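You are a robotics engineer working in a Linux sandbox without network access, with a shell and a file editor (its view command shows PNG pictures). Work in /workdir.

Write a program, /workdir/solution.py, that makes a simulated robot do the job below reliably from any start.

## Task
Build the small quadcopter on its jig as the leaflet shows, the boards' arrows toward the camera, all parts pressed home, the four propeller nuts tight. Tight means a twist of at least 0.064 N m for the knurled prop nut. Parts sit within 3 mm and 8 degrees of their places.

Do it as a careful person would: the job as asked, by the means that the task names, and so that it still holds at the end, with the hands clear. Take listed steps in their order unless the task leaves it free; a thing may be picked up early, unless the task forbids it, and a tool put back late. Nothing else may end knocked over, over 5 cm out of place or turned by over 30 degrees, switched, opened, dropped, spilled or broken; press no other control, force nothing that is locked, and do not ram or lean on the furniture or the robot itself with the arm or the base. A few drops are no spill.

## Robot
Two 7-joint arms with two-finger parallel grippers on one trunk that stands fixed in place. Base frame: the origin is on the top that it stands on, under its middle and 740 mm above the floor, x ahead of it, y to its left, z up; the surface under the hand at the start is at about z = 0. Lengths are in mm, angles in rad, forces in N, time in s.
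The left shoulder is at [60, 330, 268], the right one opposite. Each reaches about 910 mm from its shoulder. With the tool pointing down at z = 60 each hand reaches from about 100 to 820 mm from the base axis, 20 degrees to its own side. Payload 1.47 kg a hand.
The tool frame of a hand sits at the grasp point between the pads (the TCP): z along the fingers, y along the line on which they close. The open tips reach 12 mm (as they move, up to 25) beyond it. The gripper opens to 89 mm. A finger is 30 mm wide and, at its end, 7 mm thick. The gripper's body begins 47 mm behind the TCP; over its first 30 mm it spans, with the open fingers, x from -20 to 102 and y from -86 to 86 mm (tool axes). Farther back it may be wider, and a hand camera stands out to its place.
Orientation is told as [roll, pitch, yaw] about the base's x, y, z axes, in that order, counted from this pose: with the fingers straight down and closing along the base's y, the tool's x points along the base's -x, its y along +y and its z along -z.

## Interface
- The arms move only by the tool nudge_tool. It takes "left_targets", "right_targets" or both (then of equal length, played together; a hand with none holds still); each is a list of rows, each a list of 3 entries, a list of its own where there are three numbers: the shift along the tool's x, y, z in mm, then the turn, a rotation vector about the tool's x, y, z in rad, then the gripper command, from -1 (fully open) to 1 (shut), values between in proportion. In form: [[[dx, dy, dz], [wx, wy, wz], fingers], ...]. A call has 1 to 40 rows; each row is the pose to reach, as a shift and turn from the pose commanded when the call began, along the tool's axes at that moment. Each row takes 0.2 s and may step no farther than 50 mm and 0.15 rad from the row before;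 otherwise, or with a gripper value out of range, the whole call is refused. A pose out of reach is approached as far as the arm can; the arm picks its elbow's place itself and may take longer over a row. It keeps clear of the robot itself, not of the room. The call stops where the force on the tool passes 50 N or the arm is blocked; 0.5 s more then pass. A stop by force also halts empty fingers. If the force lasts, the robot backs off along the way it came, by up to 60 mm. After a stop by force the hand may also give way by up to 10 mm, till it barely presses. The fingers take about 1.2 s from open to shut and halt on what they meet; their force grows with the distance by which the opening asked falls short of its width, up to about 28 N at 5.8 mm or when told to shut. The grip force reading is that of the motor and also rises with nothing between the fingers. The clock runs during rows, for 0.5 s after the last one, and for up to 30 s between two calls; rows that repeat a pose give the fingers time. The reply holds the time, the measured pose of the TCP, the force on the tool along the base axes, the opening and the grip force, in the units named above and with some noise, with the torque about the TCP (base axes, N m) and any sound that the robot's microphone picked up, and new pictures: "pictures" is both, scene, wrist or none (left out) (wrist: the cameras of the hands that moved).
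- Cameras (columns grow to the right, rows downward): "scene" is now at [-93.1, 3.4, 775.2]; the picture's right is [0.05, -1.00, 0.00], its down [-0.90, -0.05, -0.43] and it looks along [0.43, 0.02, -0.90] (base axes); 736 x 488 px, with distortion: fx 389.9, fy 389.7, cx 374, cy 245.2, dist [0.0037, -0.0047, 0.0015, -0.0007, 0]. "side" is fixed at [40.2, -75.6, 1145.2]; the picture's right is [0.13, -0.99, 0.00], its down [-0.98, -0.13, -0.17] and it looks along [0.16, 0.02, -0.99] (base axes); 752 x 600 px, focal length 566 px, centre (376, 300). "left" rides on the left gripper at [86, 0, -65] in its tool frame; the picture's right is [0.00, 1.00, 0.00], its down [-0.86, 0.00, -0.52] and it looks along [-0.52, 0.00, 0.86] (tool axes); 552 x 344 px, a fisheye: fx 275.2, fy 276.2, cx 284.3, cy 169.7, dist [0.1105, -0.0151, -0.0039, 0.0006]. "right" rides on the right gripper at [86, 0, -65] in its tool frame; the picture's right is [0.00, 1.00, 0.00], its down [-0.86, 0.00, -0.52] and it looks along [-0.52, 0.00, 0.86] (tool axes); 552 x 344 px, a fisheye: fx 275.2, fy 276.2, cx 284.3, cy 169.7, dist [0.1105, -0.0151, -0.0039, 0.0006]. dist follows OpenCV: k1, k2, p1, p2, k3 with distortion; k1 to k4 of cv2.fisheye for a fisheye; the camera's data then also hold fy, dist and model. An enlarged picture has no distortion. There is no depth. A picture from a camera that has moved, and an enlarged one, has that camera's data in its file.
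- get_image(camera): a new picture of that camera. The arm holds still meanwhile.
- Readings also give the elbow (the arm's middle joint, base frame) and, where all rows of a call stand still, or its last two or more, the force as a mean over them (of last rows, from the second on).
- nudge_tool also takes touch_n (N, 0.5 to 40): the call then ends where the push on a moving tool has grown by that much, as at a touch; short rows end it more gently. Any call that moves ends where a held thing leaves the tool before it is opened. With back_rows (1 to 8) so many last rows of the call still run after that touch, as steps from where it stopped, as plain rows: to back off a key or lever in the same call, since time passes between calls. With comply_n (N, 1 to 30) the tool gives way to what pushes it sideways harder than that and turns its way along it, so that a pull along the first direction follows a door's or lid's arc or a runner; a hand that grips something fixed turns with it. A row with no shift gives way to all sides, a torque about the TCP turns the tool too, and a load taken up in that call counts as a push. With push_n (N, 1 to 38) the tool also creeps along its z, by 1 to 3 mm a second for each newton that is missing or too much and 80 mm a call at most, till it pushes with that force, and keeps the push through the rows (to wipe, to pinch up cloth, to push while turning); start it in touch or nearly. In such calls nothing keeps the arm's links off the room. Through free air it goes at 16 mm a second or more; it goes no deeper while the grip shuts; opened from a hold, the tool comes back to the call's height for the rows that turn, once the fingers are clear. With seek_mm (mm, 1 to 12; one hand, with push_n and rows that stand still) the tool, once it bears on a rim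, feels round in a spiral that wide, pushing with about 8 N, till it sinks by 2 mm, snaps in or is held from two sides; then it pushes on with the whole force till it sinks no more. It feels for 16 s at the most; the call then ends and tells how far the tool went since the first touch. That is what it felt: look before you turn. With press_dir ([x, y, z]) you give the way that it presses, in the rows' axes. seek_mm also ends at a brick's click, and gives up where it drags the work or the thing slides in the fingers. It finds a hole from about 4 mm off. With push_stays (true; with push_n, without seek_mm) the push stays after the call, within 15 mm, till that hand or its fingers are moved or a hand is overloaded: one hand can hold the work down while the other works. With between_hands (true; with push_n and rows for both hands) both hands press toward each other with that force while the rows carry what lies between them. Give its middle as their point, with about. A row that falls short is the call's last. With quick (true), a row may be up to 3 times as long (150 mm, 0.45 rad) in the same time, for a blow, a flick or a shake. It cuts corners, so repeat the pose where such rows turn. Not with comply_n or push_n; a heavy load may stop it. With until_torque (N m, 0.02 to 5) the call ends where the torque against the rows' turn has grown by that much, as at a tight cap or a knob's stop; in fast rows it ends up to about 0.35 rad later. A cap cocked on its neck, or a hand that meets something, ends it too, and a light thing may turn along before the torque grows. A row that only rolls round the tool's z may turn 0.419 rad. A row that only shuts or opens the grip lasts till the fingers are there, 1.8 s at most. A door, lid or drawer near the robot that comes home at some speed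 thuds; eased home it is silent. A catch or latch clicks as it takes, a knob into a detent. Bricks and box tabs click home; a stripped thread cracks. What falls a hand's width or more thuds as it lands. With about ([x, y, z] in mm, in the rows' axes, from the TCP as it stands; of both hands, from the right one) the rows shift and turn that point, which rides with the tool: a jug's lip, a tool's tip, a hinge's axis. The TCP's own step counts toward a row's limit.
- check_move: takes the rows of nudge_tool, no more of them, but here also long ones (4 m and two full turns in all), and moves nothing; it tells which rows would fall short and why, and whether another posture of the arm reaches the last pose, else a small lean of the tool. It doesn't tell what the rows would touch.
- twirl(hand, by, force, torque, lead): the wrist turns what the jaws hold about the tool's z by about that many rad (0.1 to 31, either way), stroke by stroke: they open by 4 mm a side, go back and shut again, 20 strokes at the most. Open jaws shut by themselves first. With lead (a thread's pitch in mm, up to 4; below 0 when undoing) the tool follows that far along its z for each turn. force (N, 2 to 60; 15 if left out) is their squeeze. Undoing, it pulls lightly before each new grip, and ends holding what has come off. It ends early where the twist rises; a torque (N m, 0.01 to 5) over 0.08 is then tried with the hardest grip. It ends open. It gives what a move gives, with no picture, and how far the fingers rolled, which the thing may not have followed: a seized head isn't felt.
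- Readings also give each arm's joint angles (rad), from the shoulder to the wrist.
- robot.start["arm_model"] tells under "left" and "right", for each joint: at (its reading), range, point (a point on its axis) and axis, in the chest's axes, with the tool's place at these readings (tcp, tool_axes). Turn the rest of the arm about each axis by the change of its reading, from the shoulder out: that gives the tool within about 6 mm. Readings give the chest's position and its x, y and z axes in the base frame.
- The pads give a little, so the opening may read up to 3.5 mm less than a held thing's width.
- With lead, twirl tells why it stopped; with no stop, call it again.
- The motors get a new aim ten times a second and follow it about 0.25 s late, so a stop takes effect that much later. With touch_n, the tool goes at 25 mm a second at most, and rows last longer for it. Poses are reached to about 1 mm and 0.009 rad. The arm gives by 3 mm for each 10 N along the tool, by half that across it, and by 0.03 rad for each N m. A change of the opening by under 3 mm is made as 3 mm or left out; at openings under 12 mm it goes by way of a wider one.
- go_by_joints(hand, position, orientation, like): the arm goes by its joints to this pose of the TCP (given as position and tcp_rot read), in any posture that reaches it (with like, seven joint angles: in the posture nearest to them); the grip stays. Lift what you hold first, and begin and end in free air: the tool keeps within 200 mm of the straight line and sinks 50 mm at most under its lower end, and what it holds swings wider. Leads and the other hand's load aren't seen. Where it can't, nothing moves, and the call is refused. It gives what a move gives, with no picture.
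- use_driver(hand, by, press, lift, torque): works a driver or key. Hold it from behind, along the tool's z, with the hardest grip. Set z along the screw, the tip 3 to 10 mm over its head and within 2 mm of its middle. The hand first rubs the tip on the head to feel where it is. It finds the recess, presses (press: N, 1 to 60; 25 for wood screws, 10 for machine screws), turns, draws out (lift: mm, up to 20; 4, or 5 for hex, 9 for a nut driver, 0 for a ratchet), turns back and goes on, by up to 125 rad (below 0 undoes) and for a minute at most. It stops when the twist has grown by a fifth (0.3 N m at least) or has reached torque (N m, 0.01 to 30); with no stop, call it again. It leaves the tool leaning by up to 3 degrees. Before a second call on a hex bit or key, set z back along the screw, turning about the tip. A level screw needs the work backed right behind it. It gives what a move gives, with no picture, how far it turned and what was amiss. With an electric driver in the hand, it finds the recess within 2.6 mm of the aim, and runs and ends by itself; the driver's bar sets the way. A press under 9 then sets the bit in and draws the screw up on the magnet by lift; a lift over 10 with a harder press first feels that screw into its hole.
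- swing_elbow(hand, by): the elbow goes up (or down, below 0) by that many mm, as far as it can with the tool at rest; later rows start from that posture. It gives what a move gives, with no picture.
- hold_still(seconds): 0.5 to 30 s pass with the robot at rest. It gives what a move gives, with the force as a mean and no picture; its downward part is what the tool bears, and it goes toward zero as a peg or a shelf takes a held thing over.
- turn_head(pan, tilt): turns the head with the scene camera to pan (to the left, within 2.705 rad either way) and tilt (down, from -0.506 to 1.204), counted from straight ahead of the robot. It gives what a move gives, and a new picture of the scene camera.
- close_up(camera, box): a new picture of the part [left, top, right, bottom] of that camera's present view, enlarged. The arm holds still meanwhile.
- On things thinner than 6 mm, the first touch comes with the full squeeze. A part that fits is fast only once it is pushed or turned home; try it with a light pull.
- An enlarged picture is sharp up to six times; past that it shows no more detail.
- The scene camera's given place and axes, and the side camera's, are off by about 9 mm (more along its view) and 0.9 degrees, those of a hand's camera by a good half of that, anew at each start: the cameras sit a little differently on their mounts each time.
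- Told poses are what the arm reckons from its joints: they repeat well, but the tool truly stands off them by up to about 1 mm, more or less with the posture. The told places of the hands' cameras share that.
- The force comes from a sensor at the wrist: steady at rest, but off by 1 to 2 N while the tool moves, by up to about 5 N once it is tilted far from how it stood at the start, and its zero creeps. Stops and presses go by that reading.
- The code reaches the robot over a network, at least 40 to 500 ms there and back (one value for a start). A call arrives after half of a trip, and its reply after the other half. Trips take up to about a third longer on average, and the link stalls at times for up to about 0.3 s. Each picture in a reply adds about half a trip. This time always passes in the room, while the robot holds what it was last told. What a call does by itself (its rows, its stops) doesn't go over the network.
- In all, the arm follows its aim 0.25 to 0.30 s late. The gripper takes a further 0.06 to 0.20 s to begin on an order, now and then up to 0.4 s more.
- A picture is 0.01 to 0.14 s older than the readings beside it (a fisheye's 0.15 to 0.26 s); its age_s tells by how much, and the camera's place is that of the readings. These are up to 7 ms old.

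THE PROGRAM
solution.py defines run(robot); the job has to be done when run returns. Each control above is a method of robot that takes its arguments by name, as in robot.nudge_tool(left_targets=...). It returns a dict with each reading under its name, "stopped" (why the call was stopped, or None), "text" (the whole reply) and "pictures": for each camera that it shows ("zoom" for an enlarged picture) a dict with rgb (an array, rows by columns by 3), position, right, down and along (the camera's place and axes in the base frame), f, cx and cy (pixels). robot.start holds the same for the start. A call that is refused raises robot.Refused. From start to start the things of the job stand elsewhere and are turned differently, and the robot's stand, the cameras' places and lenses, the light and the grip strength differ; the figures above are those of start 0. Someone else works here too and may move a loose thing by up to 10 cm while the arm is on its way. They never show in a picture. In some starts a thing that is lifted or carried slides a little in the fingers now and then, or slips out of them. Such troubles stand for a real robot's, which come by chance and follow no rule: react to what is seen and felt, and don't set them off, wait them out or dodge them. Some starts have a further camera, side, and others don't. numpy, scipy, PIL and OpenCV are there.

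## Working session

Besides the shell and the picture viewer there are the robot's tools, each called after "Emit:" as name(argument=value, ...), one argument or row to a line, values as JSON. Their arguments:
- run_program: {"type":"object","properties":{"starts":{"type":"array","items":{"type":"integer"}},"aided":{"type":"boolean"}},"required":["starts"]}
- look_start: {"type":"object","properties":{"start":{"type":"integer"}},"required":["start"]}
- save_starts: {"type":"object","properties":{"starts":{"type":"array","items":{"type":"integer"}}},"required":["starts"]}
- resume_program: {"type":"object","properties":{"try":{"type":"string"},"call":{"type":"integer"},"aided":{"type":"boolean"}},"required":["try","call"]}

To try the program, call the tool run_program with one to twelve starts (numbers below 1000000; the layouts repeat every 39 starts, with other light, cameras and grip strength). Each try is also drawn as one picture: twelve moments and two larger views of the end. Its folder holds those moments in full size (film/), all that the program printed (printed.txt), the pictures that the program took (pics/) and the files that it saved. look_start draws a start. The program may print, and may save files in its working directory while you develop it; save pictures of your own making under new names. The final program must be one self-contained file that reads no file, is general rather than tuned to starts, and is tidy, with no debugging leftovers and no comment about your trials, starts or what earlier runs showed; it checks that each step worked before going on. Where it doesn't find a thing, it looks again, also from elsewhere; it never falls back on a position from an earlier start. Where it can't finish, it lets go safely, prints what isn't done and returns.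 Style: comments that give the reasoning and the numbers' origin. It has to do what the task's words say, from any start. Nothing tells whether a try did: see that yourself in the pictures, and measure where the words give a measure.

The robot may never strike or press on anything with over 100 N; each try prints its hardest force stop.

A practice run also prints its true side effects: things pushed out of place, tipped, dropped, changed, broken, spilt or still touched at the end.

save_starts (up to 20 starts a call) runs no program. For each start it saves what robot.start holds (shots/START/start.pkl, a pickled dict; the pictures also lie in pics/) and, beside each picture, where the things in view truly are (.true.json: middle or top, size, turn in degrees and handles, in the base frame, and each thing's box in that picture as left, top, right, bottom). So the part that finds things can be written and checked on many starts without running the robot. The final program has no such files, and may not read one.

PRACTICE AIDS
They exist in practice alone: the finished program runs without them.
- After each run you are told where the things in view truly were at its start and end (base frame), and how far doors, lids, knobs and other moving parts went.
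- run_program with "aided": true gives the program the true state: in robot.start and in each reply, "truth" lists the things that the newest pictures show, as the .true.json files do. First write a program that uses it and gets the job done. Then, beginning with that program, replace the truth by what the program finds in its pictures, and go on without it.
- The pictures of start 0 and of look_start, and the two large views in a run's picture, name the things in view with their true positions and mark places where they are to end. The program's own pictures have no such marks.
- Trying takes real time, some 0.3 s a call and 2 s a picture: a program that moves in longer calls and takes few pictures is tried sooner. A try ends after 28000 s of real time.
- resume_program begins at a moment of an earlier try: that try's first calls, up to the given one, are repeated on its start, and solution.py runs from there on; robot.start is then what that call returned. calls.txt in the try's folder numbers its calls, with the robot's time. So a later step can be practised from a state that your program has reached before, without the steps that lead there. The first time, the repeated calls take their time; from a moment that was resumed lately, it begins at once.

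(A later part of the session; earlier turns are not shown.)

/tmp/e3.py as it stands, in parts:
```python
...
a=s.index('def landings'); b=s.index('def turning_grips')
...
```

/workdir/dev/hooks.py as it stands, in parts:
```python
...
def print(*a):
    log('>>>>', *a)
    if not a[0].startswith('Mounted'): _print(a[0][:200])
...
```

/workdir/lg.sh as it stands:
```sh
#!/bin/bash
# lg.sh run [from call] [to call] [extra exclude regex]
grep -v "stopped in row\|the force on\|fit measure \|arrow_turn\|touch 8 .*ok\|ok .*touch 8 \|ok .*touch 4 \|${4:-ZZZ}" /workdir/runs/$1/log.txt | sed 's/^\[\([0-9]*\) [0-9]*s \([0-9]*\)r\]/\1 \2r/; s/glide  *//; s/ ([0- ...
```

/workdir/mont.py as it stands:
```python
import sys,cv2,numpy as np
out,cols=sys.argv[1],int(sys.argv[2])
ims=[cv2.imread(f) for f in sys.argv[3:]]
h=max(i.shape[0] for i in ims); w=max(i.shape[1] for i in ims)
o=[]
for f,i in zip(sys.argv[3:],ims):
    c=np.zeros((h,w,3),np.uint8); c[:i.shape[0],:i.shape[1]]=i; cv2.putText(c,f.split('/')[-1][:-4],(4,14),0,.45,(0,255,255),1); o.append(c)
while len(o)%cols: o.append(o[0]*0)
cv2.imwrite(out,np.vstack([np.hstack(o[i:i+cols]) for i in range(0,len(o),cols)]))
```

Emit:
run_program(
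  starts=[0,1,2,3,4,7,8,10],
  aided=true,
)

```text
start 0: the program ran to its end; ended at 543 s after 237 calls; force stops 0; side effects: none; picture: runs/031_start0/film.png
truly, at the start (base frame, mm): speed control board middle [58.0, -86.0, 5.0], turned -132.0 degrees; flight control board middle [64.0, -219.0, 5.0], turned 56.0 degrees; video board middle [180.0, -185.0, 5.0], turned 27.0 degrees; orange propeller middle [368.0, -204.0, 20.0], turned 7.0 degrees; teal propeller middle [381.0, -303.0, 20.0], turned 7.0 degrees; orange propeller middle [387.0, -353.0, 20.0], turned 7.0 degrees; teal propeller middle [374.0, -254.0, 20.0], turned 7.0 degrees; camera middle [274.0, 144.0, 11.0], turned 113.0 degrees; receiver middle [205.0, -15.0, 6.0], turned -14.0 degrees; battery deck middle [573.0, 241.0, 7.0], turned 2.0 degrees; small battery middle [391.0, -121.0, 12.0], turned 172.0 degrees; antenna middle [417.0, -432.0, 12.0], turned -65.0 degrees; propeller guard middle [174.0, 170.0, 15.0], turned -81.0 degrees; knurled prop nut middle [197.0, 43.0, 7.0], turned -115.0 degrees; propeller guard middle [288.0, 374.0, 15.0], turned 131.0 degrees; knurled prop nut middle [273.0, -215.0, 7.0], turned -170.0 degrees
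truly, at the end (base frame, mm): speed control board middle [58.0, -86.0, 5.0], turned -132.0 degrees; flight control board middle [64.0, -219.0, 5.0], turned 56.0 degrees; video board middle [180.0, -185.0, 5.0], turned 27.0 degrees; orange propeller middle [368.0, -204.0, 20.0], turned 7.0 degrees; teal propeller middle [381.0, -303.0, 20.0], turned 7.0 degrees; orange propeller middle [387.0, -353.0, 20.0], turned 7.0 degrees; teal propeller middle [374.0, -254.0, 20.0], turned 7.0 degrees; camera middle [274.0, 144.0, 11.0], turned 113.0 degrees; receiver middle [205.0, -15.0, 6.0], turned -14.0 degrees; battery deck middle [573.0, 241.0, 7.0], turned 2.0 degrees; small battery middle [273.0, 229.0, 12.0], turned -1.0 degrees; antenna middle [417.0, -432.0, 12.0], turned -65.0 degrees; propeller guard middle [174.0, 170.0, 15.0], turned -81.0 degrees; knurled prop nut middle [197.0, 43.0, 7.0], turned -115.0 degrees; propeller guard middle [288.0, 374.0, 15.0], turned 131.0 degrees; knurled prop nut middle [273.0, -215.0, 7.0], turned -170.0 degrees
The nut has fallen out of the fingers.
Looking on: the nut cannot be made out.
Looking on: the nut cannot be made out.
Looking on: the nut cannot be made out.
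Looking on: the nut cannot be made out.
The battery has fallen out of the fingers.

start 1: the program ran to its end; ended at 542 s after 247 calls; force stops 0; side effects: none; picture: runs/031_start1/film.png
truly, at the start (base frame, mm): speed control board middle [206.0, 122.0, 5.0], turned -85.0 degrees; flight control board middle [154.0, -6.0, 5.0], turned 55.0 degrees; video board middle [205.0, 338.0, 5.0], turned -75.0 degrees; orange propeller middle [453.0, 69.0, 20.0], turned 0.0 degrees; teal propeller middle [454.0, -31.0, 20.0], turned 0.0 degrees; orange propeller middle [454.0, -81.0, 20.0], turned 0.0 degrees; teal propeller middle [453.0, 19.0, 20.0], turned 0.0 degrees; camera middle [100.0, 65.0, 11.0], turned 39.0 degrees; receiver middle [129.0, 107.0, 6.0], turned -178.0 degrees; battery deck middle [597.0, 502.0, 7.0], turned -7.0 degrees; small battery middle [528.0, 172.0, 12.0], turned 167.0 degrees; antenna middle [241.0, -132.0, 7.0], turned 76.0 degrees; propeller guard middle [359.0, 472.0, 15.0], turned 155.0 degrees; knurled prop nut middle [262.0, -55.0, 7.0], turned 142.0 degrees; propeller guard middle [279.0, 609.0, 15.0], turned -75.0 degrees; knurled prop nut middle [308.0, 62.0, 7.0], turned -87.0 degrees
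truly, at the end (base frame, mm): speed control board middle [206.0, 122.0, 5.0], turned -85.0 degrees; flight control board middle [237.0, 21.0, 5.0], turned -30.0 degrees; video board middle [205.0, 338.0, 5.0], turned -75.0 degrees; orange propeller middle [453.0, 69.0, 20.0], turned 0.0 degrees; teal propeller middle [454.0, -31.0, 20.0], turned 0.0 degrees; orange propeller middle [454.0, -80.0, 19.0], turned -4.0 degrees; teal propeller middle [90.0, 37.0, 5.0], turned -60.0 degrees; camera middle [286.0, 124.0, 11.0], turned 150.0 degrees; receiver middle [129.0, 107.0, 6.0], turned -178.0 degrees; battery deck middle [597.0, 502.0, 7.0], turned -7.0 degrees; small battery middle [528.0, 172.0, 12.0], turned 167.0 degrees; antenna middle [241.0, -132.0, 7.0], turned 76.0 degrees; propeller guard middle [216.0, 198.0, 15.0], turned 76.0 degrees; knurled prop nut middle [262.0, -55.0, 7.0], turned 142.0 degrees; propeller guard middle [279.0, 609.0, 15.0], turned -75.0 degrees; knurled prop nut middle [308.0, 62.0, 7.0], turned -87.0 degrees
The flight control board has fallen out of the fingers.
The teal propeller has fallen out of the fingers.
Trying anew: the teal propeller cannot be gripped.
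Trying anew: the teal propeller cannot be gripped.
Trying anew: the teal propeller cannot be gripped.
Trying anew: the teal propeller cannot be gripped.
Trying anew: the teal propeller cannot be gripped.
The guard has fallen out of the fingers.

start 2: the program ran to its end; ended at 1305 s after 914 calls; force stops 0; side effects: none; picture: runs/031_start2/film.png
truly, at the start (base frame, mm): speed control board middle [267.0, -142.0, 5.0], turned -7.0 degrees; flight control board middle [128.0, -104.0, 5.0], turned -120.0 degrees; video board middle [149.0, -19.0, 5.0], turned 163.0 degrees; orange propeller middle [420.0, -191.0, 20.0], turned -3.0 degrees; teal propeller middle [415.0, -291.0, 20.0], turned -3.0 degrees; orange propeller middle [412.0, -341.0, 20.0], turned -3.0 degrees; teal propeller middle [417.0, -241.0, 20.0], turned -3.0 degrees; camera middle [241.0, -286.0, 11.0], turned 78.0 degrees; receiver middle [176.0, 68.0, 6.0], turned 50.0 degrees; battery deck middle [457.0, 199.0, 7.0], turned -11.0 degrees; small battery middle [475.0, -65.0, 12.0], turned -177.0 degrees; antenna middle [151.0, -259.0, 7.0], turned -15.0 degrees; propeller guard middle [331.0, 263.0, 15.0], turned 93.0 degrees; knurled prop nut middle [168.0, -222.0, 7.0], turned -99.0 degrees; propeller guard middle [206.0, 401.0, 15.0], turned -40.0 degrees; knurled prop nut middle [186.0, -148.0, 7.0], turned 149.0 degrees
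truly, at the end (base frame, mm): speed control board middle [267.0, -142.0, 5.0], turned -7.0 degrees; flight control board middle [128.0, -104.0, 5.0], turned -120.0 degrees; video board middle [299.0, -231.0, 5.0], turned 120.0 degrees; orange propeller middle [419.0, -191.0, 20.0], turned -4.0 degrees; teal propeller middle [414.0, -291.0, 20.0], turned -3.0 degrees; orange propeller middle [412.0, -341.0, 20.0], turned -3.0 degrees; teal propeller middle [417.0, -241.0, 20.0], turned -3.0 degrees; camera middle [241.0, -286.0, 11.0], turned 78.0 degrees; receiver middle [136.0, 126.0, 6.0], turned 120.0 degrees; battery deck middle [457.0, 199.0, 7.0], turned -11.0 degrees; small battery middle [475.0, -65.0, 12.0], turned -177.0 degrees; antenna middle [151.0, -259.0, 7.0], turned -15.0 degrees; propeller guard middle [331.0, 263.0, 15.0], turned 93.0 degrees; knurled prop nut middle [168.0, -222.0, 7.0], turned -99.0 degrees; propeller guard middle [206.0, 401.0, 15.0], turned -40.0 degrees; knurled prop nut middle [162.0, -17.0, 7.0], turned -149.0 degrees
The video board has fallen out of the fingers.
Trying anew: the antenna cannot be made out.
The receiver has fallen out of the fingers.
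Trying anew: the receiver has moved.
The nut has fallen out of the fingers.
Looking on: the nut cannot be made out.
Looking on: the nut cannot be made out.
Looking on: the nut cannot be made out.
Looking on: the nut cannot be made out.
Looking on: the nut cannot be made out.

start 3: the program ran to its end; ended at 313 s after 156 calls; force stops 0; side effects: none; picture: runs/031_start3/film.png
truly, at the start (base frame, mm): speed control board middle [247.0, -279.0, 5.0], turned -63.0 degrees; flight control board middle [414.0, -464.0, 5.0], turned -128.0 degrees; video board middle [174.0, -41.0, 5.0], turned -66.0 degrees; orange propeller middle [364.0, -152.0, 20.0], turned -7.0 degrees; teal propeller middle [351.0, -251.0, 20.0], turned -7.0 degrees; orange propeller middle [344.0, -301.0, 20.0], turned -7.0 degrees; teal propeller middle [357.0, -201.0, 20.0], turned -7.0 degrees; camera middle [156.0, -196.0, 11.0], turned -75.0 degrees; receiver middle [165.0, -120.0, 6.0], turned 12.0 degrees; battery deck middle [551.0, 223.0, 7.0], turned -13.0 degrees; small battery middle [478.0, -74.0, 12.0], turned 172.0 degrees; antenna middle [250.0, -161.0, 7.0], turned -35.0 degrees; propeller guard middle [213.0, 202.0, 15.0], turned -128.0 degrees; knurled prop nut middle [93.0, -50.0, 7.0], turned 40.0 degrees; propeller guard middle [272.0, 354.0, 15.0], turned 135.0 degrees; knurled prop nut middle [-4.0, -224.0, 7.0], turned -97.0 degrees
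truly, at the end (base frame, mm): speed control board middle [247.0, -279.0, 5.0], turned -63.0 degrees; flight control board middle [414.0, -464.0, 5.0], turned -128.0 degrees; video board middle [174.0, -41.0, 5.0], turned -66.0 degrees; orange propeller middle [364.0, -152.0, 20.0], turned -7.0 degrees; teal propeller middle [330.0, -242.0, 14.0], turned 73.0 degrees; orange propeller middle [344.0, -301.0, 20.0], turned -7.0 degrees; teal propeller middle [357.0, -201.0, 20.0], turned -13.0 degrees; camera middle [158.0, 84.0, 11.0], turned 90.0 degrees; receiver middle [165.0, -120.0, 6.0], turned 12.0 degrees; battery deck middle [396.0, 417.0, 7.0], turned 43.0 degrees; small battery middle [478.0, -74.0, 12.0], turned 172.0 degrees; antenna middle [250.0, -161.0, 7.0], turned -35.0 degrees; propeller guard middle [213.0, 202.0, 15.0], turned -128.0 degrees; knurled prop nut middle [93.0, -50.0, 7.0], turned 40.0 degrees; propeller guard middle [272.0, 354.0, 15.0], turned 135.0 degrees; knurled prop nut middle [-4.0, -224.0, 7.0], turned -97.0 degrees
The camera has fallen out of the fingers.
The deck has fallen out of the fingers.

start 4: the program ran to its end; ended at 680 s after 224 calls; force stops 0; side effects: none; picture: runs/031_start4/film.png
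truly, at the start (base frame, mm): speed control board middle [235.0, -316.0, 5.0], turned 128.0 degrees; flight control board middle [74.0, -173.0, 5.0], turned 92.0 degrees; video board middle [157.0, 89.0, 5.0], turned 69.0 degrees; orange propeller middle [418.0, -180.0, 20.0], turned -10.0 degrees; teal propeller middle [400.0, -278.0, 20.0], turned -10.0 degrees; orange propeller middle [392.0, -327.0, 20.0], turned -10.0 degrees; teal propeller middle [409.0, -229.0, 20.0], turned -10.0 degrees; camera middle [213.0, -64.0, 11.0], turned 78.0 degrees; receiver middle [168.0, -69.0, 6.0], turned 136.0 degrees; battery deck middle [555.0, 233.0, 7.0], turned -14.0 degrees; small battery middle [479.0, -44.0, 12.0], turned -173.0 degrees; antenna middle [295.0, -159.0, 7.0], turned -169.0 degrees; propeller guard middle [268.0, 202.0, 15.0], turned -3.0 degrees; knurled prop nut middle [127.0, -65.0, 7.0], turned 7.0 degrees; propeller guard middle [256.0, 329.0, 15.0], turned -52.0 degrees; knurled prop nut middle [395.0, -117.0, 7.0], turned -86.0 degrees
truly, at the end (base frame, mm): speed control board middle [235.0, -316.0, 5.0], turned 128.0 degrees; flight control board middle [74.0, -173.0, 5.0], turned 92.0 degrees; video board middle [157.0, 89.0, 5.0], turned 69.0 degrees; orange propeller middle [350.0, 57.0, 17.0], turned -150.0 degrees; teal propeller middle [400.0, -278.0, 20.0], turned -10.0 degrees; orange propeller middle [392.0, -327.0, 20.0], turned -10.0 degrees; teal propeller middle [409.0, -229.0, 20.0], turned -10.0 degrees; camera middle [213.0, -64.0, 11.0], turned 78.0 degrees; receiver middle [168.0, -69.0, 6.0], turned 136.0 degrees; battery deck middle [555.0, 233.0, 7.0], turned -14.0 degrees; small battery middle [479.0, -44.0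, 12.0], turned -173.0 degrees; antenna middle [307.0, -101.0, 9.0], turned 155.0 degrees; propeller guard middle [268.0, 202.0, 15.0], turned -3.0 degrees; knurled prop nut middle [127.0, -65.0, 7.0], turned 7.0 degrees; propeller guard middle [256.0, 329.0, 15.0], turned -52.0 degrees; knurled prop nut middle [357.0, 248.0, 7.0], turned 107.0 degrees
The nut has fallen out of the fingers.
The antenna has fallen out of the fingers.
The orange propeller has fallen out of the fingers.
Trying anew: the orange propeller cannot be gripped.
Trying anew: the orange propeller cannot be gripped.
Trying anew: the orange propeller cannot be gripped.
Trying anew: the orange propeller cannot be gripped.
Trying anew: the orange propeller cannot be gripped.
Trying anew: the orange propeller cannot be gripped.

start 7: the program ran to its end; ended at 363 s after 156 calls; force stops 0; side effects: none; picture: runs/031_start7/film.png
truly, at the start (base frame, mm): speed control board middle [330.0, 26.0, 5.0], turned -38.0 degrees; flight control board middle [89.0, 58.0, 5.0], turned 139.0 degrees; video board middle [139.0, -113.0, 5.0], turned -77.0 degrees; orange propeller middle [422.0, 91.0, 20.0], turned 4.0 degrees; teal propeller middle [428.0, -9.0, 20.0], turned 4.0 degrees; orange propeller middle [431.0, -59.0, 20.0], turned 4.0 degrees; teal propeller middle [425.0, 41.0, 20.0], turned 4.0 degrees; camera middle [206.0, 88.0, 11.0], turned 103.0 degrees; receiver middle [245.0, 176.0, 6.0], turned -47.0 degrees; battery deck middle [601.0, 473.0, 7.0], turned -13.0 degrees; small battery middle [531.0, 246.0, 12.0], turned -174.0 degrees; antenna middle [340.0, -25.0, 7.0], turned 100.0 degrees; propeller guard middle [232.0, 367.0, 15.0], turned 1.0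 degrees; knurled prop nut middle [226.0, 11.0, 7.0], turned 106.0 degrees; propeller guard middle [315.0, 580.0, 15.0], turned 26.0 degrees; knurled prop nut middle [210.0, -113.0, 7.0], turned -92.0 degrees
truly, at the end (base frame, mm): speed control board middle [330.0, 26.0, 5.0], turned -38.0 degrees; flight control board middle [89.0, 58.0, 5.0], turned 139.0 degrees; video board middle [139.0, -113.0, 5.0], turned -77.0 degrees; orange propeller middle [422.0, 91.0, 20.0], turned 4.0 degrees; teal propeller middle [428.0, -9.0, 20.0], turned 4.0 degrees; orange propeller middle [431.0, -59.0, 20.0], turned 4.0 degrees; teal propeller middle [425.0, 41.0, 20.0], turned 4.0 degrees; camera middle [206.0, 88.0, 11.0], turned 103.0 degrees; receiver middle [256.0, 81.0, 6.0], turned -56.0 degrees; battery deck middle [601.0, 473.0, 7.0], turned -13.0 degrees; small battery middle [141.0, 155.0, 12.0], turned 120.0 degrees; antenna middle [340.0, -25.0, 7.0], turned 100.0 degrees; propeller guard middle [232.0, 367.0, 15.0], turned 1.0 degrees; knurled prop nut middle [226.0, 11.0, 7.0], turned 106.0 degrees; propeller guard middle [315.0, 580.0, 15.0], turned 26.0 degrees; knurled prop nut middle [210.0, -113.0, 7.0], turned -92.0 degrees
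The battery has fallen out of the fingers.
The guard has fallen out of the fingers.

start 8: the program ran to its end; ended at 524 s after 252 calls; force stops 0; side effects: none; picture: runs/031_start8/film.png
truly, at the start (base frame, mm): speed control board middle [141.0, -88.0, 5.0], turned -154.0 degrees; flight control board middle [127.0, 96.0, 5.0], turned 6.0 degrees; video board middle [250.0, -108.0, 5.0], turned 96.0 degrees; orange propeller middle [385.0, 80.0, 20.0], turned 10.0 degrees; teal propeller middle [402.0, -19.0, 20.0], turned 10.0 degrees; orange propeller middle [410.0, -68.0, 20.0], turned 10.0 degrees; teal propeller middle [393.0, 30.0, 20.0], turned 10.0 degrees; camera middle [265.0, 322.0, 11.0], turned -36.0 degrees; receiver middle [81.0, -107.0, 6.0], turned -55.0 degrees; battery deck middle [629.0, 491.0, 7.0], turned 2.0 degrees; small battery middle [528.0, 172.0, 12.0], turned 167.0 degrees; antenna middle [119.0, -64.0, 7.0], turned -36.0 degrees; propeller guard middle [312.0, 459.0, 15.0], turned -24.0 degrees; knurled prop nut middle [263.0, 2.0, 7.0], turned -107.0 degrees; propeller guard middle [282.0, 622.0, 15.0], turned 128.0 degrees; knurled prop nut middle [493.0, -122.0, 7.0], turned 122.0 degrees
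truly, at the end (base frame, mm): speed control board middle [141.0, -88.0, 5.0], turned -154.0 degrees; flight control board middle [126.0, 97.0, 5.0], turned 10.0 degrees; video board middle [250.0, -108.0, 5.0], turned 96.0 degrees; orange propeller middle [278.0, 80.0, 5.0], turned -95.0 degrees; teal propeller middle [402.0, -19.0, 20.0], turned 10.0 degrees; orange propeller middle [410.0, -68.0, 20.0], turned 10.0 degrees; teal propeller middle [393.0, 31.0, 20.0], turned 10.0 degrees; camera middle [240.0, 142.0, 11.0], turned 0.0 degrees; receiver middle [81.0, -107.0, 6.0], turned -55.0 degrees; battery deck middle [629.0, 491.0, 7.0], turned 2.0 degrees; small battery middle [528.0, 172.0, 12.0], turned 167.0 degrees; antenna middle [119.0, -64.0, 7.0], turned -36.0 degrees; propeller guard middle [312.0, 459.0, 15.0], turned -24.0 degrees; knurled prop nut middle [224.0, 11.0, 7.0], turned 48.0 degrees; propeller guard middle [282.0, 622.0, 15.0], turned 128.0 degrees; knurled prop nut middle [493.0, -122.0, 7.0], turned 122.0 degrees
The camera has fallen out of the fingers.
The orange propeller has fallen out of the fingers.
The nut has fallen out of the fingers.

start 10: the program ran to its end; ended at 361 s after 174 calls; force stops 0; side effects: none; picture: runs/031_start10/film.png
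truly, at the start (base frame, mm): speed control board middle [329.0, 403.0, 5.0], turned 20.0 degrees; flight control board middle [286.0, -33.0, 5.0], turned 55.0 degrees; video board middle [250.0, 122.0, 5.0], turned -128.0 degrees; orange propeller middle [428.0, 35.0, 20.0], turned 0.0 degrees; teal propeller middle [428.0, -65.0, 20.0], turned 0.0 degrees; orange propeller middle [428.0, -115.0, 20.0], turned 0.0 degrees; teal propeller middle [428.0, -15.0, 20.0], turned 0.0 degrees; camera middle [165.0, 94.0, 11.0], turned -169.0 degrees; receiver middle [172.0, 36.0, 6.0], turned -33.0 degrees; battery deck middle [576.0, 471.0, 7.0], turned 1.0 degrees; small battery middle [415.0, 129.0, 12.0], turned 145.0 degrees; antenna middle [153.0, -74.0, 7.0], turned -142.0 degrees; propeller guard middle [457.0, 452.0, 15.0], turned 69.0 degrees; knurled prop nut middle [71.0, 98.0, 7.0], turned -135.0 degrees; propeller guard middle [391.0, 593.0, 15.0], turned -151.0 degrees; knurled prop nut middle [310.0, 127.0, 7.0], turned -148.0 degrees
truly, at the end (base frame, mm): speed control board middle [329.0, 403.0, 5.0], turned 20.0 degrees; flight control board middle [303.0, -21.0, 5.0], turned 29.0 degrees; video board middle [250.0, 122.0, 5.0], turned -128.0 degrees; orange propeller middle [428.0, 35.0, 20.0], turned 0.0 degrees; teal propeller middle [428.0, -65.0, 20.0], turned 0.0 degrees; orange propeller middle [428.0, -115.0, 20.0], turned 0.0 degrees; teal propeller middle [428.0, -15.0, 20.0], turned 0.0 degrees; camera middle [165.0, 94.0, 11.0], turned -169.0 degrees; receiver middle [172.0, 36.0, 6.0], turned -33.0 degrees; battery deck middle [364.0, 177.0, 13.0], turned -53.0 degrees; small battery middle [383.0, 138.0, 15.0], turned 161.0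 degrees; antenna middle [153.0, -74.0, 7.0], turned -142.0 degrees; propeller guard middle [457.0, 452.0, 15.0], turned 69.0 degrees; knurled prop nut middle [71.0, 98.0, 7.0], turned -135.0 degrees; propeller guard middle [391.0, 593.0, 15.0], turned -151.0 degrees; knurled prop nut middle [310.0, 127.0, 7.0], turned -148.0 degrees
The flight control board has fallen out of the fingers.
The battery has fallen out of the fingers.
The deck has fallen out of the fingers.
```

```bash
cd /workdir; for s in 0 1 3 4; do echo "=== $s"; W=190 ./lg.sh 031_start$s 0 9999 'look_round\|take_in_scene\|hand_eye\|==== step\|fit \|nudge_tool\|  truth\|ok  \|stop touch 2.5\|is_allowed\|pick width\|has fallen'; done
```

```text
=== 0
25 93r ###### speed control board
29 109r no pick
29 109r ###### nut
45 131r DROPPED frame 0.12 [294.1 11.9 131.7]
57 182r fallen_pose nut [270.55 26.54 29.93] share 0.32 lean 90 lowest 21.8 truth []
59 203r fallen_pose nut [295.03 23.04 32.4 ] share 0.29 lean 90 lowest 24.3 truth []
59 203r >>>> Looking on: the nut cannot be made out.
65 226r fallen_pose nut [293.24 96.15 11.69] share 0.39 lean 63 lowest 2.7 truth []
67 242r fallen_pose nut [296.66 85.2 30.14] share 0.29 lean 180 lowest 23.1 truth []
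67 242r >>>> Looking on: the nut cannot be made out.
73 266r fallen_pose nut [279.38 23.52 26.27] share 0.46 lean 69 lowest 17.3 truth []
75 293r fallen_pose nut [271.62 29.6 16.8 ] share 0.40 lean 90 lowest 8.7 truth []
75 293r >>>> Looking on: the nut cannot be made out.
81 331r fallen_pose nut [265.74 -33.77 23.09] share 0.37 lean 26 lowest 14.0 truth []
83 360r fallen_pose nut [268.83 -31.17 24.89] share 0.35 lean 26 lowest 15.8 truth []
83 360r >>>> Looking on: the nut cannot be made out.
89 398r fallen_pose nut [303.92 -45.79 16.8 ] share 0.81 lean 90 lowest 8.7 truth []
90 411r next_move left nut[304,-46,17]100F cost 48.4 w 16.2 margin 5.0 lean 0.13->0.13 goal [196.68 -90.72 8.1 ] TABLE 90>90>90
115 461r fallen_pose nut [194.03 -94.65 8.1 ] share 0.80 lean 90 lowest -0.0 truth []
116 469r next_move left nut[194,-95,8]100F cost 10.9 w 16.2 margin 5.0 lean 0.13->1.03 goal [ 243.56 -145.12 2.58] TABLE 90>24>0
145 535r fallen_pose nut [ 244.19 -143.99 7. ] share 0.82 lean 0 lowest -0.0 truth []
146 545r next_move left nut[244,-144,7]100F cost 1.1 w 16.3 margin 5.0 lean 0.00->0.00 goal [271.6 -38.29 46.4 ] seat
146 545r READY nut[244,-144,7]100F
146 545r ###### battery
165 579r DROPPED table 1.38 [313.2 216.4 142.5]
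178 669r fallen_pose battery [378.01 211.37 15. ] share 0.82 lean 90 lowest -0.1 truth [('small battery', [0.0, -0.6, 0.0], 90)]
186 711r next_move left guar[450,197,15]70 cost 0.6 w 28.6 margin 5.0 lean 0.00->0.00 goal [169.74 -91.62 0. ] TABLE 0>0>0
204 742r next_move left batt[378,211,15]100F cost 5.8 w 60.0 margin 5.0 lean 0.63->0.73 goal [276.87 228.76 3.12] TABLE 90>12>0
234 813r fallen_pose battery [272.87 228.51 11.5 ] share 0.92 lean 0 lowest -0.1 truth [('small battery', [-0.1, -0.5, -0.5], 0)]
235 821r next_move left batt[273,229,12]100F cost 1.2 w 30 margin 5.0 lean 0.00->0.00 goal [344.4 13.26 62.3 ] seat
235 821r READY batt[273,229,12]100F
237 825r ==== end
=== 1
23 81r ###### flight control board
44 124r DROPPED frame 0.31 [342.5 302.5 132.9]
56 190r fallen_pose flight control board [337.8 300.51 22.55] share 0.88 lean 32 lowest 5.7 truth [('flight control board', [-0.2, 0.5, -0.5], 32)]
57 200r next_move left flig[338,301,23]100F cost 16.8 w 38 margin 2.5 lean 0.89->0.35 goal [236.92 21.12 0. ] TABLE 32>0>0
86 272r fallen_pose flight control board [237.81 21.46 4.5 ] share 0.92 lean 0 lowest -0.0 truth [('flight control board', [0.8, 0.5, -0.5], 0)]
87 280r next_move left flig[238,21,5]100F cost 4.5 w 38 margin 5.0 lean 0.00->0.00 goal [394.66 264.23 32.8 ] seat
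87 280r READY flig[238,21,5]100F
87 280r ###### teal propeller
105 313r DROPPED table 1.25 [188.8 48.5 147.2]
120 397r fallen_pose teal propeller [89.91 37.33 4.5 ] share 0.76 lean 0 lowest -0.0 truth [('teal propeller', [-0.1, 0.3, -0.5], 0)]
133 416r next_move left came[100,65,11]69 cost 17.2 w 19 margin 5.0 lean 0.20->0.20 goal [284.23 121.12 0. ] TABLE 0>0>0
151 441r >>>> Trying anew: the teal propeller cannot be gripped.
162 492r fallen_pose teal propeller [89.74 37.51 4.5 ] share 0.74 lean 0 lowest -0.0 truth [('teal propeller', [-0.3, 0.5, -0.5], 0)]
163 502r >>>> Trying anew: the teal propeller cannot be gripped.
170 559r fallen_pose teal propeller [89.97 37.51 4.5 ] share 0.76 lean 0 lowest -0.0 truth [('teal propeller', [-0.0, 0.5, -0.5], 0)]
171 570r >>>> Trying anew: the teal propeller cannot be gripped.
178 624r fallen_pose teal propeller [89.91 37.53 4.5 ] share 0.73 lean 0 lowest -0.0 truth [('teal propeller', [-0.1, 0.5, -0.5], 0)]
179 635r >>>> Trying anew: the teal propeller cannot be gripped.
185 668r fallen_pose teal propeller [89.89 37.49 4.5 ] share 0.77 lean 0 lowest -0.0 truth [('teal propeller', [-0.1, 0.5, -0.5], 0)]
186 678r >>>> Trying anew: the teal propeller cannot be gripped.
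186 678r ###### guard
204 709r DROPPED rack 0.23 [448.6 -96.7 141.2]
216 780r fallen_pose guard [ 452.09 -102.62 32.25] share 0.78 lean 11 lowest 9.0 truth [('propeller guard', [0.1, 1.4, 0.2], 11)]
217 800r next_move left guar[452,-103,32]100F cost 13.0 w 28.6 margin 5.0 lean 0.40->0.20 goal [215.6 198.23 0. ] TABLE 11>0>0
244 888r fallen_pose guard [216.36 198.06 15. ] share 0.84 lean 0 lowest -0.1 truth [('propeller guard', [0.4, 0.1, 0.0], 0)]
245 903r next_move left guar[216,198,15]100F cost 6.0 w 28.6 margin 5.0 lean 0.00->0.00 goal [321.54 213.15 21.4 ] seat
245 903r READY guar[216,198,15]100F
247 907r ==== end
=== 3
25 89r ###### camera
45 123r DROPPED rack 0.34 [ 355.6 -212.4 138.8]
57 219r fallen_pose camera [ 293.66 -200.03 14. ] share 0.78 lean 90 lowest -0.1 truth [('camera', [-1.3, -0.0, 0.0], 90)]
76 244r next_move left came[294,-200,14]100F cost 10.7 w 19.0 margin 5.0 lean 0.63->0.74 goal [154.03 84.31 1.98] TABLE 90>12>0
103 387r fallen_pose camera [157.64 84.83 10.3 ] share 0.88 lean 0 lowest -0.0 truth [('camera', [-0.4, 0.8, -0.7], 0)]
107 403r next_move left came[158,85,10]100F cost 4.5 w 19 margin 5.0 lean 0.00->0.00 goal [279.4 28.41 21.4 ] seat
107 403r READY came[158,85,10]100F
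107 403r ###### deck
124 432r DROPPED table 1.28 [362.5 378.9 132. ]
136 632r fallen_pose deck [396.07 416.92 7. ] share 0.87 lean 0 lowest -0.1 truth [('battery deck', [0.1, -0.1, -0.0], 0)]
137 660r next_move left deck[396,417,7]100F cost 18.9 w 36 margin 5.0 lean 0.00->0.00 goal [343.79 13.9 57.6 ] seat
137 660r READY deck[396,417,7]100F
137 660r ###### teal propeller
150 683r TROUBLE in set-up the fingers missed the teal propeller
156 693r ==== end
=== 4
26 98r ###### nut
40 127r REFUSED go_by_joints it found no way there; nothing moved
40 127r swing FAILED to [ 202.9 -126.35 148.64] at [287.7 26.4 189.6]
43 134r REFUSED go_by_joints it found no way there; nothing moved
43 134r swing FAILED to [ 202.9 -126.35 148.64] at [261.7 9.8 134.5]
43 134r swing FAILED to [ 202.9 -126.35 148.64] at [261.7 9.8 134.5]
49 143r DROPPED table 1.44 [ 203.1 -126.3 148.4]
63 192r fallen_pose nut [275.78 -96.57 8.1 ] share 0.71 lean 90 lowest -0.0 truth [('knurled prop nut', [-0.2, 0.4, 0.1], 90)]
64 206r next_move left nut[276,-97,8]100F cost 41.3 w 16.2 margin 5.0 lean 0.13->0.12 goal [ 228.77 -122.85 8.1 ] TABLE 90>90>90
89 255r fallen_pose nut [ 223.15 -125.84 8.1 ] share 0.77 lean 90 lowest -0.0 truth [('knurled prop nut', [0.2, 1.2, 0.1], 90)]
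90 262r next_move left nut[223,-126,8]100F cost 14.5 w 16.2 margin 5.0 lean 0.13->1.03 goal [356.78 249.89 2.58] TABLE 90>24>0
119 327r fallen_pose nut [357.04 248.79 7. ] share 0.88 lean 0 lowest -0.0 truth [('knurled prop nut', [0.0, 0.8, 0.0], 0)]
120 333r next_move left nut[357,249,7]100F cost 1.0 w 16.3 margin 5.0 lean 0.00->0.00 goal [271.62 -36.93 46.4 ] seat
120 333r READY nut[357,249,7]100F
120 333r ###### antenna
141 374r DROPPED table 1.4 [ 287.5 -160.5 144.8]
154 428r fallen_pose antenna [ 307.3 -100.72 8.25] share 0.81 lean 90 lowest -0.1 truth [('antenna', [0.3, 0.3, -0.8], 91)]
155 434r next_move left ante[307,-101,8]100F cost 7.6 w 16.6 margin 5.0 lean 1.03->0.55 goal [430.52 -5.16 21.4 ] seat
155 434r READY ante[307,-101,8]100F
155 434r ###### orange propeller
171 462r DROPPED frame 0.22 [309.5 83.6 135.5]
183 524r fallen_pose orange propeller [350.07 57.26 17.79] share 0.81 lean 24 lowest 2.3 truth [('orange propeller', [0.1, 0.3, 0.8], 24)]
184 648r >>>> Trying anew: the orange propeller cannot be gripped.
190 700r fallen_pose orange propeller [349.91 57.52 16.43] share 0.79 lean 24 lowest 4.1 truth [('orange propeller', [-0.1, 0.5, -0.6], 24)]
191 742r >>>> Trying anew: the orange propeller cannot be gripped.
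197 784r fallen_pose orange propeller [349.93 57.34 16.2 ] share 0.75 lean 24 lowest 2.1 truth [('orange propeller', [-0.1, 0.3, -0.8], 24)]
198 826r >>>> Trying anew: the orange propeller cannot be gripped.
204 866r fallen_pose orange propeller [349.99 57.17 16.54] share 0.82 lean 24 lowest 2.6 truth [('orange propeller', [-0.0, 0.2, -0.5], 24)]
205 905r >>>> Trying anew: the orange propeller cannot be gripped.
211 941r fallen_pose orange propeller [350.24 56.96 18.43] share 0.75 lean 24 lowest 4.4 truth [('orange propeller', [0.2, -0.0, 1.4], 24)]
212 981r >>>> Trying anew: the orange propeller cannot be gripped.
218 1020r fallen_pose orange propeller [349.96 56.99 16.78] share 0.84 lean 25 lowest 2.4 truth [('orange propeller', [-0.0, -0.0, -0.2], 24)]
219 1062r >>>> Trying anew: the orange propeller cannot be gripped.
222 1085r ==== end
```

```bash
cd /workdir; for s in 2 7 8 10; do echo "=== $s"; W=175 ./lg.sh 031_start$s 0 9999 'look_round\|take_in_scene\|hand_eye\|==== step\|fit \|nudge_tool\|  truth\|ok  \|stop touch 2.5\|is_allowed\|pick width\|has fallen\|share 0.[0-5]'; done; grep -n "" runs/031_start3/log.txt | tail -14 | cut -c1-220
```

```text
=== 2
26 89r ###### video board
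46 123r REFUSED go_by_joints it found no way there; nothing moved
46 123r swing FAILED to [ 298.56 -212.44 130.41] at [ 298.6 -212.7 189.2]
46 124r REFUSED go_by_joints it found no way there; nothing moved
46 124r swing FAILED to [ 298.56 -212.44 190. ] at [ 298.6 -212.7 189.2]
51 134r DROPPED table 1.16 [ 298.9 -212.4 130.4]
80 232r fallen_pose video board [ 141.64 -270.45 13.92] share 0.67 lean 20 lowest 1.4 truth [('video board', [0.6, 1.5, 0.9], 160), ('antenna', [-9.4, -11.5, 6.9], 86)]
92 264r >>>> Trying anew: the antenna cannot be made out.
120 322r next_move right vide[142,-270,14]100F cost 29.0 w 38.0 margin 5.0 lean 0.48->0.33 goal [ 298.15 -230.81 3.95] TABLE 20>12>0
144 401r fallen_pose video board [ 295.65 -230.34 4.5 ] share 0.83 lean 180 lowest -0.0 truth [('video board', [0.6, 0.7, -0.5], 180)]
145 412r next_move right vide[296,-230,5]100F cost 20.1 w 38.0 margin 5.0 lean 0.75->0.82 goal [164.22 -19.9 19. ] TABLE 180>90>90
177 491r fallen_pose video board [160.63 -15.72 19. ] share 0.67 lean 90 lowest -0.0 truth [('video board', [-0.4, 0.3, 0.0], 90)]
198 516r next_move right vide[161,-16,19]100F cost 9.6 w 38.0 margin 5.0 lean 0.75->0.61 goal [ 298.77 -231.17 3.95] TABLE 90>12>0
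225 599r fallen_pose video board [ 298.83 -230.49 4.5 ] share 0.79 lean 180 lowest -0.0 truth [('video board', [0.8, 0.5, -0.5], 180)]
226 619r next_move right vide[299,-230,5]100F cost 20.3 w 38.0 margin 5.0 lean 0.75->0.82 goal [164.22 -19.9 19. ] TABLE 180>90>90
257 697r fallen_pose video board [161.4 -16.89 19. ] share 0.69 lean 90 lowest -0.0 truth [('video board', [0.4, 0.1, 0.0], 90)]
258 707r next_move right vide[161,-17,19]100F cost 9.6 w 38.0 margin 5.0 lean 0.75->0.61 goal [ 298.77 -231.17 3.95] TABLE 90>12>0
278 743r ###### receiver
303 774r DROPPED rack 0.1 [ 432.7 -188.4 129.5]
315 823r fallen_pose receiver [ 476.4 -192.92 6. ] share 0.85 lean 90 lowest -0.0 truth [('receiver', [0.4, -0.9, 0.0], 90)]
320 844r next_move right rece[476,-193,6]100F cost 24.7 w 23.0 margin 5.0 lean 0.50->0.50 goal [161.3 79. 6. ] TABLE 90>90>90
349 901r fallen_pose receiver [160.9 70.89 6. ] share 0.97 lean 90 lowest -0.0 truth [('receiver', [0.9, 0.9, 0.0], 90)]
427 947r next_move right rece[161,71,6]100F cost 2.6 w 18 margin 5.0 lean 0.00->0.00 goal [170.97 -16. 6. ] TABLE 90>90>90
455 1000r fallen_pose receiver [162.33 -15.81 6. ] share 0.88 lean 90 lowest -0.0 truth [('receiver', [1.3, 0.2, -0.0], 90)]
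500 1030r next_move right rece[162,-16,6]100F cost 2.5 w 18 margin 5.0 lean 0.00->0.00 goal [164.59 75.71 6. ] TABLE 90>90>90
528 1094r fallen_pose receiver [157.67 71.75 6. ] share 0.87 lean 90 lowest -0.0 truth [('receiver', [1.7, -0.3, 0.0], 90)]
585 1153r next_move right rece[158,72,6]100F cost 2.8 w 18 margin 5.0 lean 0.00->0.00 goal [170.97 -16. 6. ] TABLE 90>90>90
613 1216r fallen_pose receiver [162.02 -16.18 6. ] share 0.91 lean 90 lowest -0.0 truth [('receiver', [1.0, -0.2, -0.0], 90)]
630 1253r next_move right rece[162,-16,6]100F cost 3.0 w 18 margin 5.0 lean 0.00->0.00 goal [149. 66.71 6. ] TABLE 90>90>90
656 1330r fallen_pose receiver [155.92 71.44 6. ] share 0.83 lean 90 lowest -0.0 truth [('receiver', [0.9, 0.4, -0.0], 90)]
709 1370r next_move right rece[156,71,6]100F cost 14.0 w 18.0 margin 5.0 lean 0.75->0.61 goal [161.91 -15.89 1.25] TABLE 90>12>0
714 1376r >>>> Trying anew: the receiver has moved.
714 1377r ###### nut
734 1409r DROPPED table 1.32 [175.7 -30.2 136.3]
749 1464r >>>> Looking on: the nut cannot be made out.
757 1506r >>>> Looking on: the nut cannot be made out.
765 1546r >>>> Looking on: the nut cannot be made out.
773 1586r >>>> Looking on: the nut cannot be made out.
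781 1629r >>>> Looking on: the nut cannot be made out.
794 1659r fallen_pose nut [ 48.73 128.5 8.1 ] share 0.84 lean 90 lowest -0.0 truth [('knurled prop nut', [0.7, 0.5, 0.1], 90)]
844 1689r next_move right nut[49,128,8]100F cost 20.0 w 16.2 margin 5.0 lean 0.88->0.28 goal [161.7 -15.53 2.58] TABLE 90>24>0
856 1705r REFUSED go_by_joints it found no way there; nothing moved
856 1705r swing FAILED to [167.31 -25.26 132.79] at [ 60.9 122.8 132.2]
876 1738r fallen_pose nut [162.33 -16.94 7. ] share 0.87 lean 0 lowest -0.0 truth [('knurled prop nut', [0.3, 0.1, 0.0], 0)]
909 1750r next_move right nut[162,-17,7]100F cost 3.0 w 16.3 margin 5.0 lean 0.00->0.00 goal [272.33 -37.7 46.4 ] seat
909 1750r READY nut[162,-17,7]100F
911 1754r ==== end
=== 7
23 88r ###### battery
42 127r DROPPED table 1.36 [281.8 128.2 140.4]
55 222r fallen_pose battery [279.99 186.38 11.5 ] share 0.77 lean 180 lowest -0.2 truth [('small battery', [-0.0, 0.4, -0.5], 180)]
56 237r next_move left batt[280,186,11]100F cost 16.9 w 60.0 margin 5.0 lean 0.75->0.62 goal [287.63 96.58 19.45] TABLE 180>102>90
85 322r fallen_pose battery [279.38 97.09 15. ] share 0.85 lean 90 lowest -0.1 truth [('small battery', [0.4, 0.1, 0.0], 90)]
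86 344r next_move left batt[279,97,15]100F cost 18.5 w 60.0 margin 5.0 lean 0.63->0.73 goal [144.19 151.46 3.12] TABLE 90>12>0
115 436r fallen_pose battery [140.44 155.39 11.5 ] share 0.98 lean 0 lowest -0.1 truth [('small battery', [-0.6, 0.4, -0.5], 0)]
116 448r next_move right batt[140,155,12]100F cost 12.0 w 30 margin 5.0 lean 0.00->0.00 goal [394.64 263.67 62.31] seat
116 448r READY batt[140,155,12]100F
116 448r ###### receiver
124 460r TROUBLE in set-up the receiver has moved
124 460r ###### guard
141 482r DROPPED table 0.03 [484.4 469.9 133.9]
153 653r fallen_pose guard [489.49 467.98 15. ] share 0.84 lean 0 lowest -0.2 truth []
154 676r next_move left guar[489,468,15]100F cost 3.4 w 28.6 margin 5.0 lean 0.00->0.00 goal [321.78 212.22 21.41] seat
154 676r READY guar[489,468,15]100F
156 682r ==== end
=== 8
23 79r ###### camera
40 119r DROPPED rack 0.14 [425.2 -59.4 139.2]
52 225r fallen_pose camera [504.38 -41.52 14. ] share 0.86 lean 90 lowest -0.0 truth [('camera', [-0.6, 0.5, 0.0], 90)]
53 247r next_move left came[504,-42,14]100F cost 13.0 w 19.0 margin 5.0 lean 0.13->0.77 goal [240.09 149.35 5.98] TABLE 90>39>0
81 392r fallen_pose camera [240.29 143.17 10.3 ] share 0.94 lean 0 lowest -0.0 truth [('camera', [0.3, 1.2, -0.7], 0)]
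82 409r next_move left came[240,143,10]100F cost 3.6 w 19 margin 5.0 lean 0.00->0.00 goal [329.67 278.54 21.4 ] seat
82 409r READY came[240,143,10]100F
82 409r ###### orange propeller
100 437r DROPPED table 1.35 [274.3 54.3 145.8]
112 483r fallen_pose orange propeller [335.68 146.54 4.5 ] share 0.74 lean 180 lowest -0.0 truth [('orange propeller', [-0.3, 1.5, -0.5], 180)]
113 490r next_move left oran[336,147,4]100F cost 23.3 w 13.6 margin 5.0 lean 0.75->1.14 goal [286.59 95.67 35.83] TABLE 180>72>0
125 505r REFUSED go_by_joints it found no way there; nothing moved
125 505r swing FAILED to [276.22 77.68 135.5 ] at [335.4 144.3 132. ]
143 585r fallen_pose orange propeller [277.86 81.22 4.5 ] share 0.81 lean 0 lowest -0.0 truth [('orange propeller', [-0.1, 1.2, -0.5], 0)]
144 595r next_move left oran[278,81,4]100F cost 7.5 w 13.7 margin 5.0 lean 0.00->0.00 goal [349.84 341.67 37.4 ] seat
144 595r READY oran[278,81,4]100F
144 595r ###### nut
162 625r DROPPED table 1.5 [232.9 74.9 154.9]
175 670r fallen_pose nut [117.01 151.72 7. ] share 0.72 lean 180 lowest -0.0 truth [('knurled prop nut', [0.0, 1.7, 0.0], 180)]
188 687r next_move left nut[117,152,7]100F cost 25.8 w 16.2 margin 5.0 lean 0.25->0.90 goal [214.92 76.3 13.09] TABLE 180>114>90
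198 703r REFUSED go_by_joints it found no way there; nothing moved
198 703r swing FAILED to [223.07 81. 131.74] at [119.5 140.9 132. ]
217 749r fallen_pose nut [214.22 73.49 8.1 ] share 0.75 lean 90 lowest -0.0 truth [('knurled prop nut', [0.2, 1.5, 0.1], 90)]
218 755r next_move left nut[214,73,8]100F cost 14.0 w 16.2 margin 5.0 lean 0.00->1.15 goal [222.7 11. 2.58] TABLE 90>24>0
247 809r fallen_pose nut [223.87 12.54 7. ] share 0.84 lean 0 lowest -0.0 truth [('knurled prop nut', [-0.1, 1.5, 0.0], 0)]
248 814r next_move left nut[224,13,7]100F cost 1.1 w 16.3 margin 5.0 lean 0.00->0.00 goal [321.22 212.81 46.4 ] seat
248 814r READY nut[224,13,7]100F
250 818r ==== end
=== 10
23 95r ###### flight control board
41 139r DROPPED table 1.47 [289.3 0.7 152.6]
53 207r fallen_pose flight control board [306.48 0.52 4.5 ] share 0.88 lean 180 lowest -0.0 truth [('flight control board', [0.5, -0.5, -0.5], 180)]
54 219r next_move left flig[306,1,5]100F cost 20.3 w 38.0 margin 5.0 lean 0.38->1.20 goal [219.24 -22.31 19. ] TABLE 180>90>90
83 277r fallen_pose flight control board [214.42 -23.7 19. ] share 0.74 lean 90 lowest -0.0 truth [('flight control board', [0.4, 0.3, -0.0], 90)]
98 294r next_move left flig[214,-24,19]100F cost 12.8 w 38.0 margin 5.0 lean 0.38->0.78 goal [303.39 -21.01 7.73] TABLE 90>24>0
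109 309r REFUSED go_by_joints it found no way there; nothing moved
109 309r swing FAILED to [295.69 -7.68 190. ] at [ 172.1 -124.7 196.8]
109 309r swing FAILED to [295.69 -7.68 190. ] at [ 172.1 -124.7 196.8]
125 377r fallen_pose flight control board [303.36 -21.27 4.5 ] share 0.91 lean 0 lowest -0.0 truth [('flight control board', [0.4, -0.3, -0.5], 0)]
126 386r next_move left flig[303,-21,4]100F cost 7.3 w 38 margin 5.0 lean 0.00->0.00 goal [394.84 263.06 32.81] seat
126 386r READY flig[303,-21,4]100F
126 386r ###### battery
139 404r stop touch None off [-0.86 -0.14 -1.01] F [-0.1, 0.5, -0.4] w 0.0 sq 10.3
139 404r TROUBLE in set-up the left hand was stopped on its way up
140 404r ###### deck
158 436r DROPPED table 1.36 [389.6 282.5 156.9]
170 647r fallen_pose deck [364.48 176.98 15.7 ] share 0.93 lean 0 lowest 8.6 truth [('battery deck', [0.5, -0.0, 2.7], 0)]
171 671r next_move left deck[364,177,16]100F cost 16.8 w 36 margin 2.5 lean 0.00->0.00 goal [394.84 263.06 57.61] seat
171 671r READY deck[364,177,16]100F
173 678r ==== end
43:[127 230s 440r] look_round left [375. 391.   0.] guar[272,354,15]78 deck[395,418,7]69F guar[490,354,15]50 rece[430,394,9]59 rece[419,385,9]42 rece[402,419,6]35 (4r)
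44:[130 237s 453r] look_round left [375. 391.   0.] deck[395,418,7]69F guar[490,354,15]50 guar[271,355,15]57 (9r)
45:[136 251s 632r] fallen_pose deck [396.07 416.92   7.  ] share 0.87 lean 0 lowest -0.1 truth [('battery deck', [0.1, -0.1, -0.0], 0)] (165r)
46:[137 251s 656r] look_round left [396. 417.   7.] deck[396,417,7]100F guar[490,354,15]50 guar[271,355,15]57 deck[445,346,38]30F (25r)
47:[137 251s 660r] next_move left deck[396,417,7]100F cost 18.9 w 36 margin 5.0 lean 0.00->0.00 goal [343.79  13.9   57.6 ] seat (226r)
48:[137 251s 660r] READY deck[396,417,7]100F
49:[137 251s 660r] ==== step 2 video board at x 0, y 0 of the frame
50:[137 251s 660r] ###### teal propeller
51:[140 290s 670r] look_round left [ 325. -239.   20.] ante[249,-161,7]66 oran[362,-151,20]80 teal[331,-240,20]78 teal[356,-201,20]77 oran[343,-300,20]75 spee[245,-278,4]62 (2r)
52:[141 290s 672r]   fit measure 0.66 [-0.19 -0.06 -0.09  0.02  0.02  0.01] 
53:[146 297s 679r]   fit pick 0.57 [-0.49  5.48 -0.02  0.   -0.    0.  ] colour 1.00
54:[148 300s 681r] glide     ok   touch 4 off [ 0.12  0.22 -0.06] F [-0.3, 0.3, -0.4] w 24.1 sq 0.1 (1r)
55:[150 302s 683r] TROUBLE in set-up the fingers missed the teal propeller
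56:[156 313s 693r] ==== end
```

```bash
cd /workdir; grep -h fallen_pose runs/031_start2/log.txt | grep "share 0.[0-5]" | cut -c1-130; ls runs/031_start4/dbg | grep fallen | tail -4; ls runs/031_start2/dbg | grep fallen | head -12; python3 mont.py v/a.png 4 runs/031_start4/dbg/0183_fallen*.jpg runs/031_start1/dbg/0120_fallen*.jpg runs/031_start2/dbg/0080_fallen*.jpg runs/031_start2/dbg/0177_fallen*.jpg; python3 -c "
import cv2; im=cv2.imread('/workdir/v/a.png'); print(im.shape); cv2.imwrite('/workdir/v/a.png',cv2.resize(im,None,fx=.65,fy=.65,interpolation=cv2.INTER_AREA))"
```

```text
[747 1046s 1448r] fallen_pose nut [279.05  28.24  31.88] share 0.39 lean 66 lowest 22.9 truth [] (5r)
[749 1056s 1464r] fallen_pose nut [280.19  28.67  29.16] share 0.43 lean 66 lowest 20.1 truth [] (7r)
[755 1077s 1490r] fallen_pose nut [262.94 -42.99  17.39] share 0.33 lean 61 lowest 8.4 truth [] (5r)
[757 1087s 1506r] fallen_pose nut [265.71 -44.    14.84] share 0.33 lean 63 lowest 5.8 truth [] (8r)
[763 1109s 1531r] fallen_pose nut [302.09  24.63  31.15] share 0.35 lean 90 lowest 23.0 truth [] (5r)
[765 1120s 1546r] fallen_pose nut [283.7   31.86  28.37] share 0.39 lean 66 lowest 19.3 truth [] (7r)
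[771 1141s 1571r] fallen_pose nut [324.5 -83.1   0.8] share 0.28 lean 0 lowest -6.2 truth [] (5r)
[773 1152s 1586r] fallen_pose nut [326.36 -84.05   2.59] share 0.28 lean 180 lowest -4.4 truth [] (7r)
[779 1173s 1612r] fallen_pose nut [297.24  81.98  16.29] share 0.36 lean 61 lowest 7.3 truth [] (6r)
[781 1184s 1629r] fallen_pose nut [294.46  93.15  25.26] share 0.36 lean 28 lowest 16.1 truth [] (8r)
0211_fallen0.jpg
0211_fallen1.jpg
0218_fallen0.jpg
0218_fallen1.jpg
0080_fallen0.jpg
0080_fallen1.jpg
0144_fallen0.jpg
0144_fallen1.jpg
0177_fallen0.jpg
0177_fallen1.jpg
0225_fallen0.jpg
0225_fallen1.jpg
0257_fallen0.jpg
0257_fallen1.jpg
0315_fallen0.jpg
0315_fallen1.jpg
(1104, 2208, 3)
```

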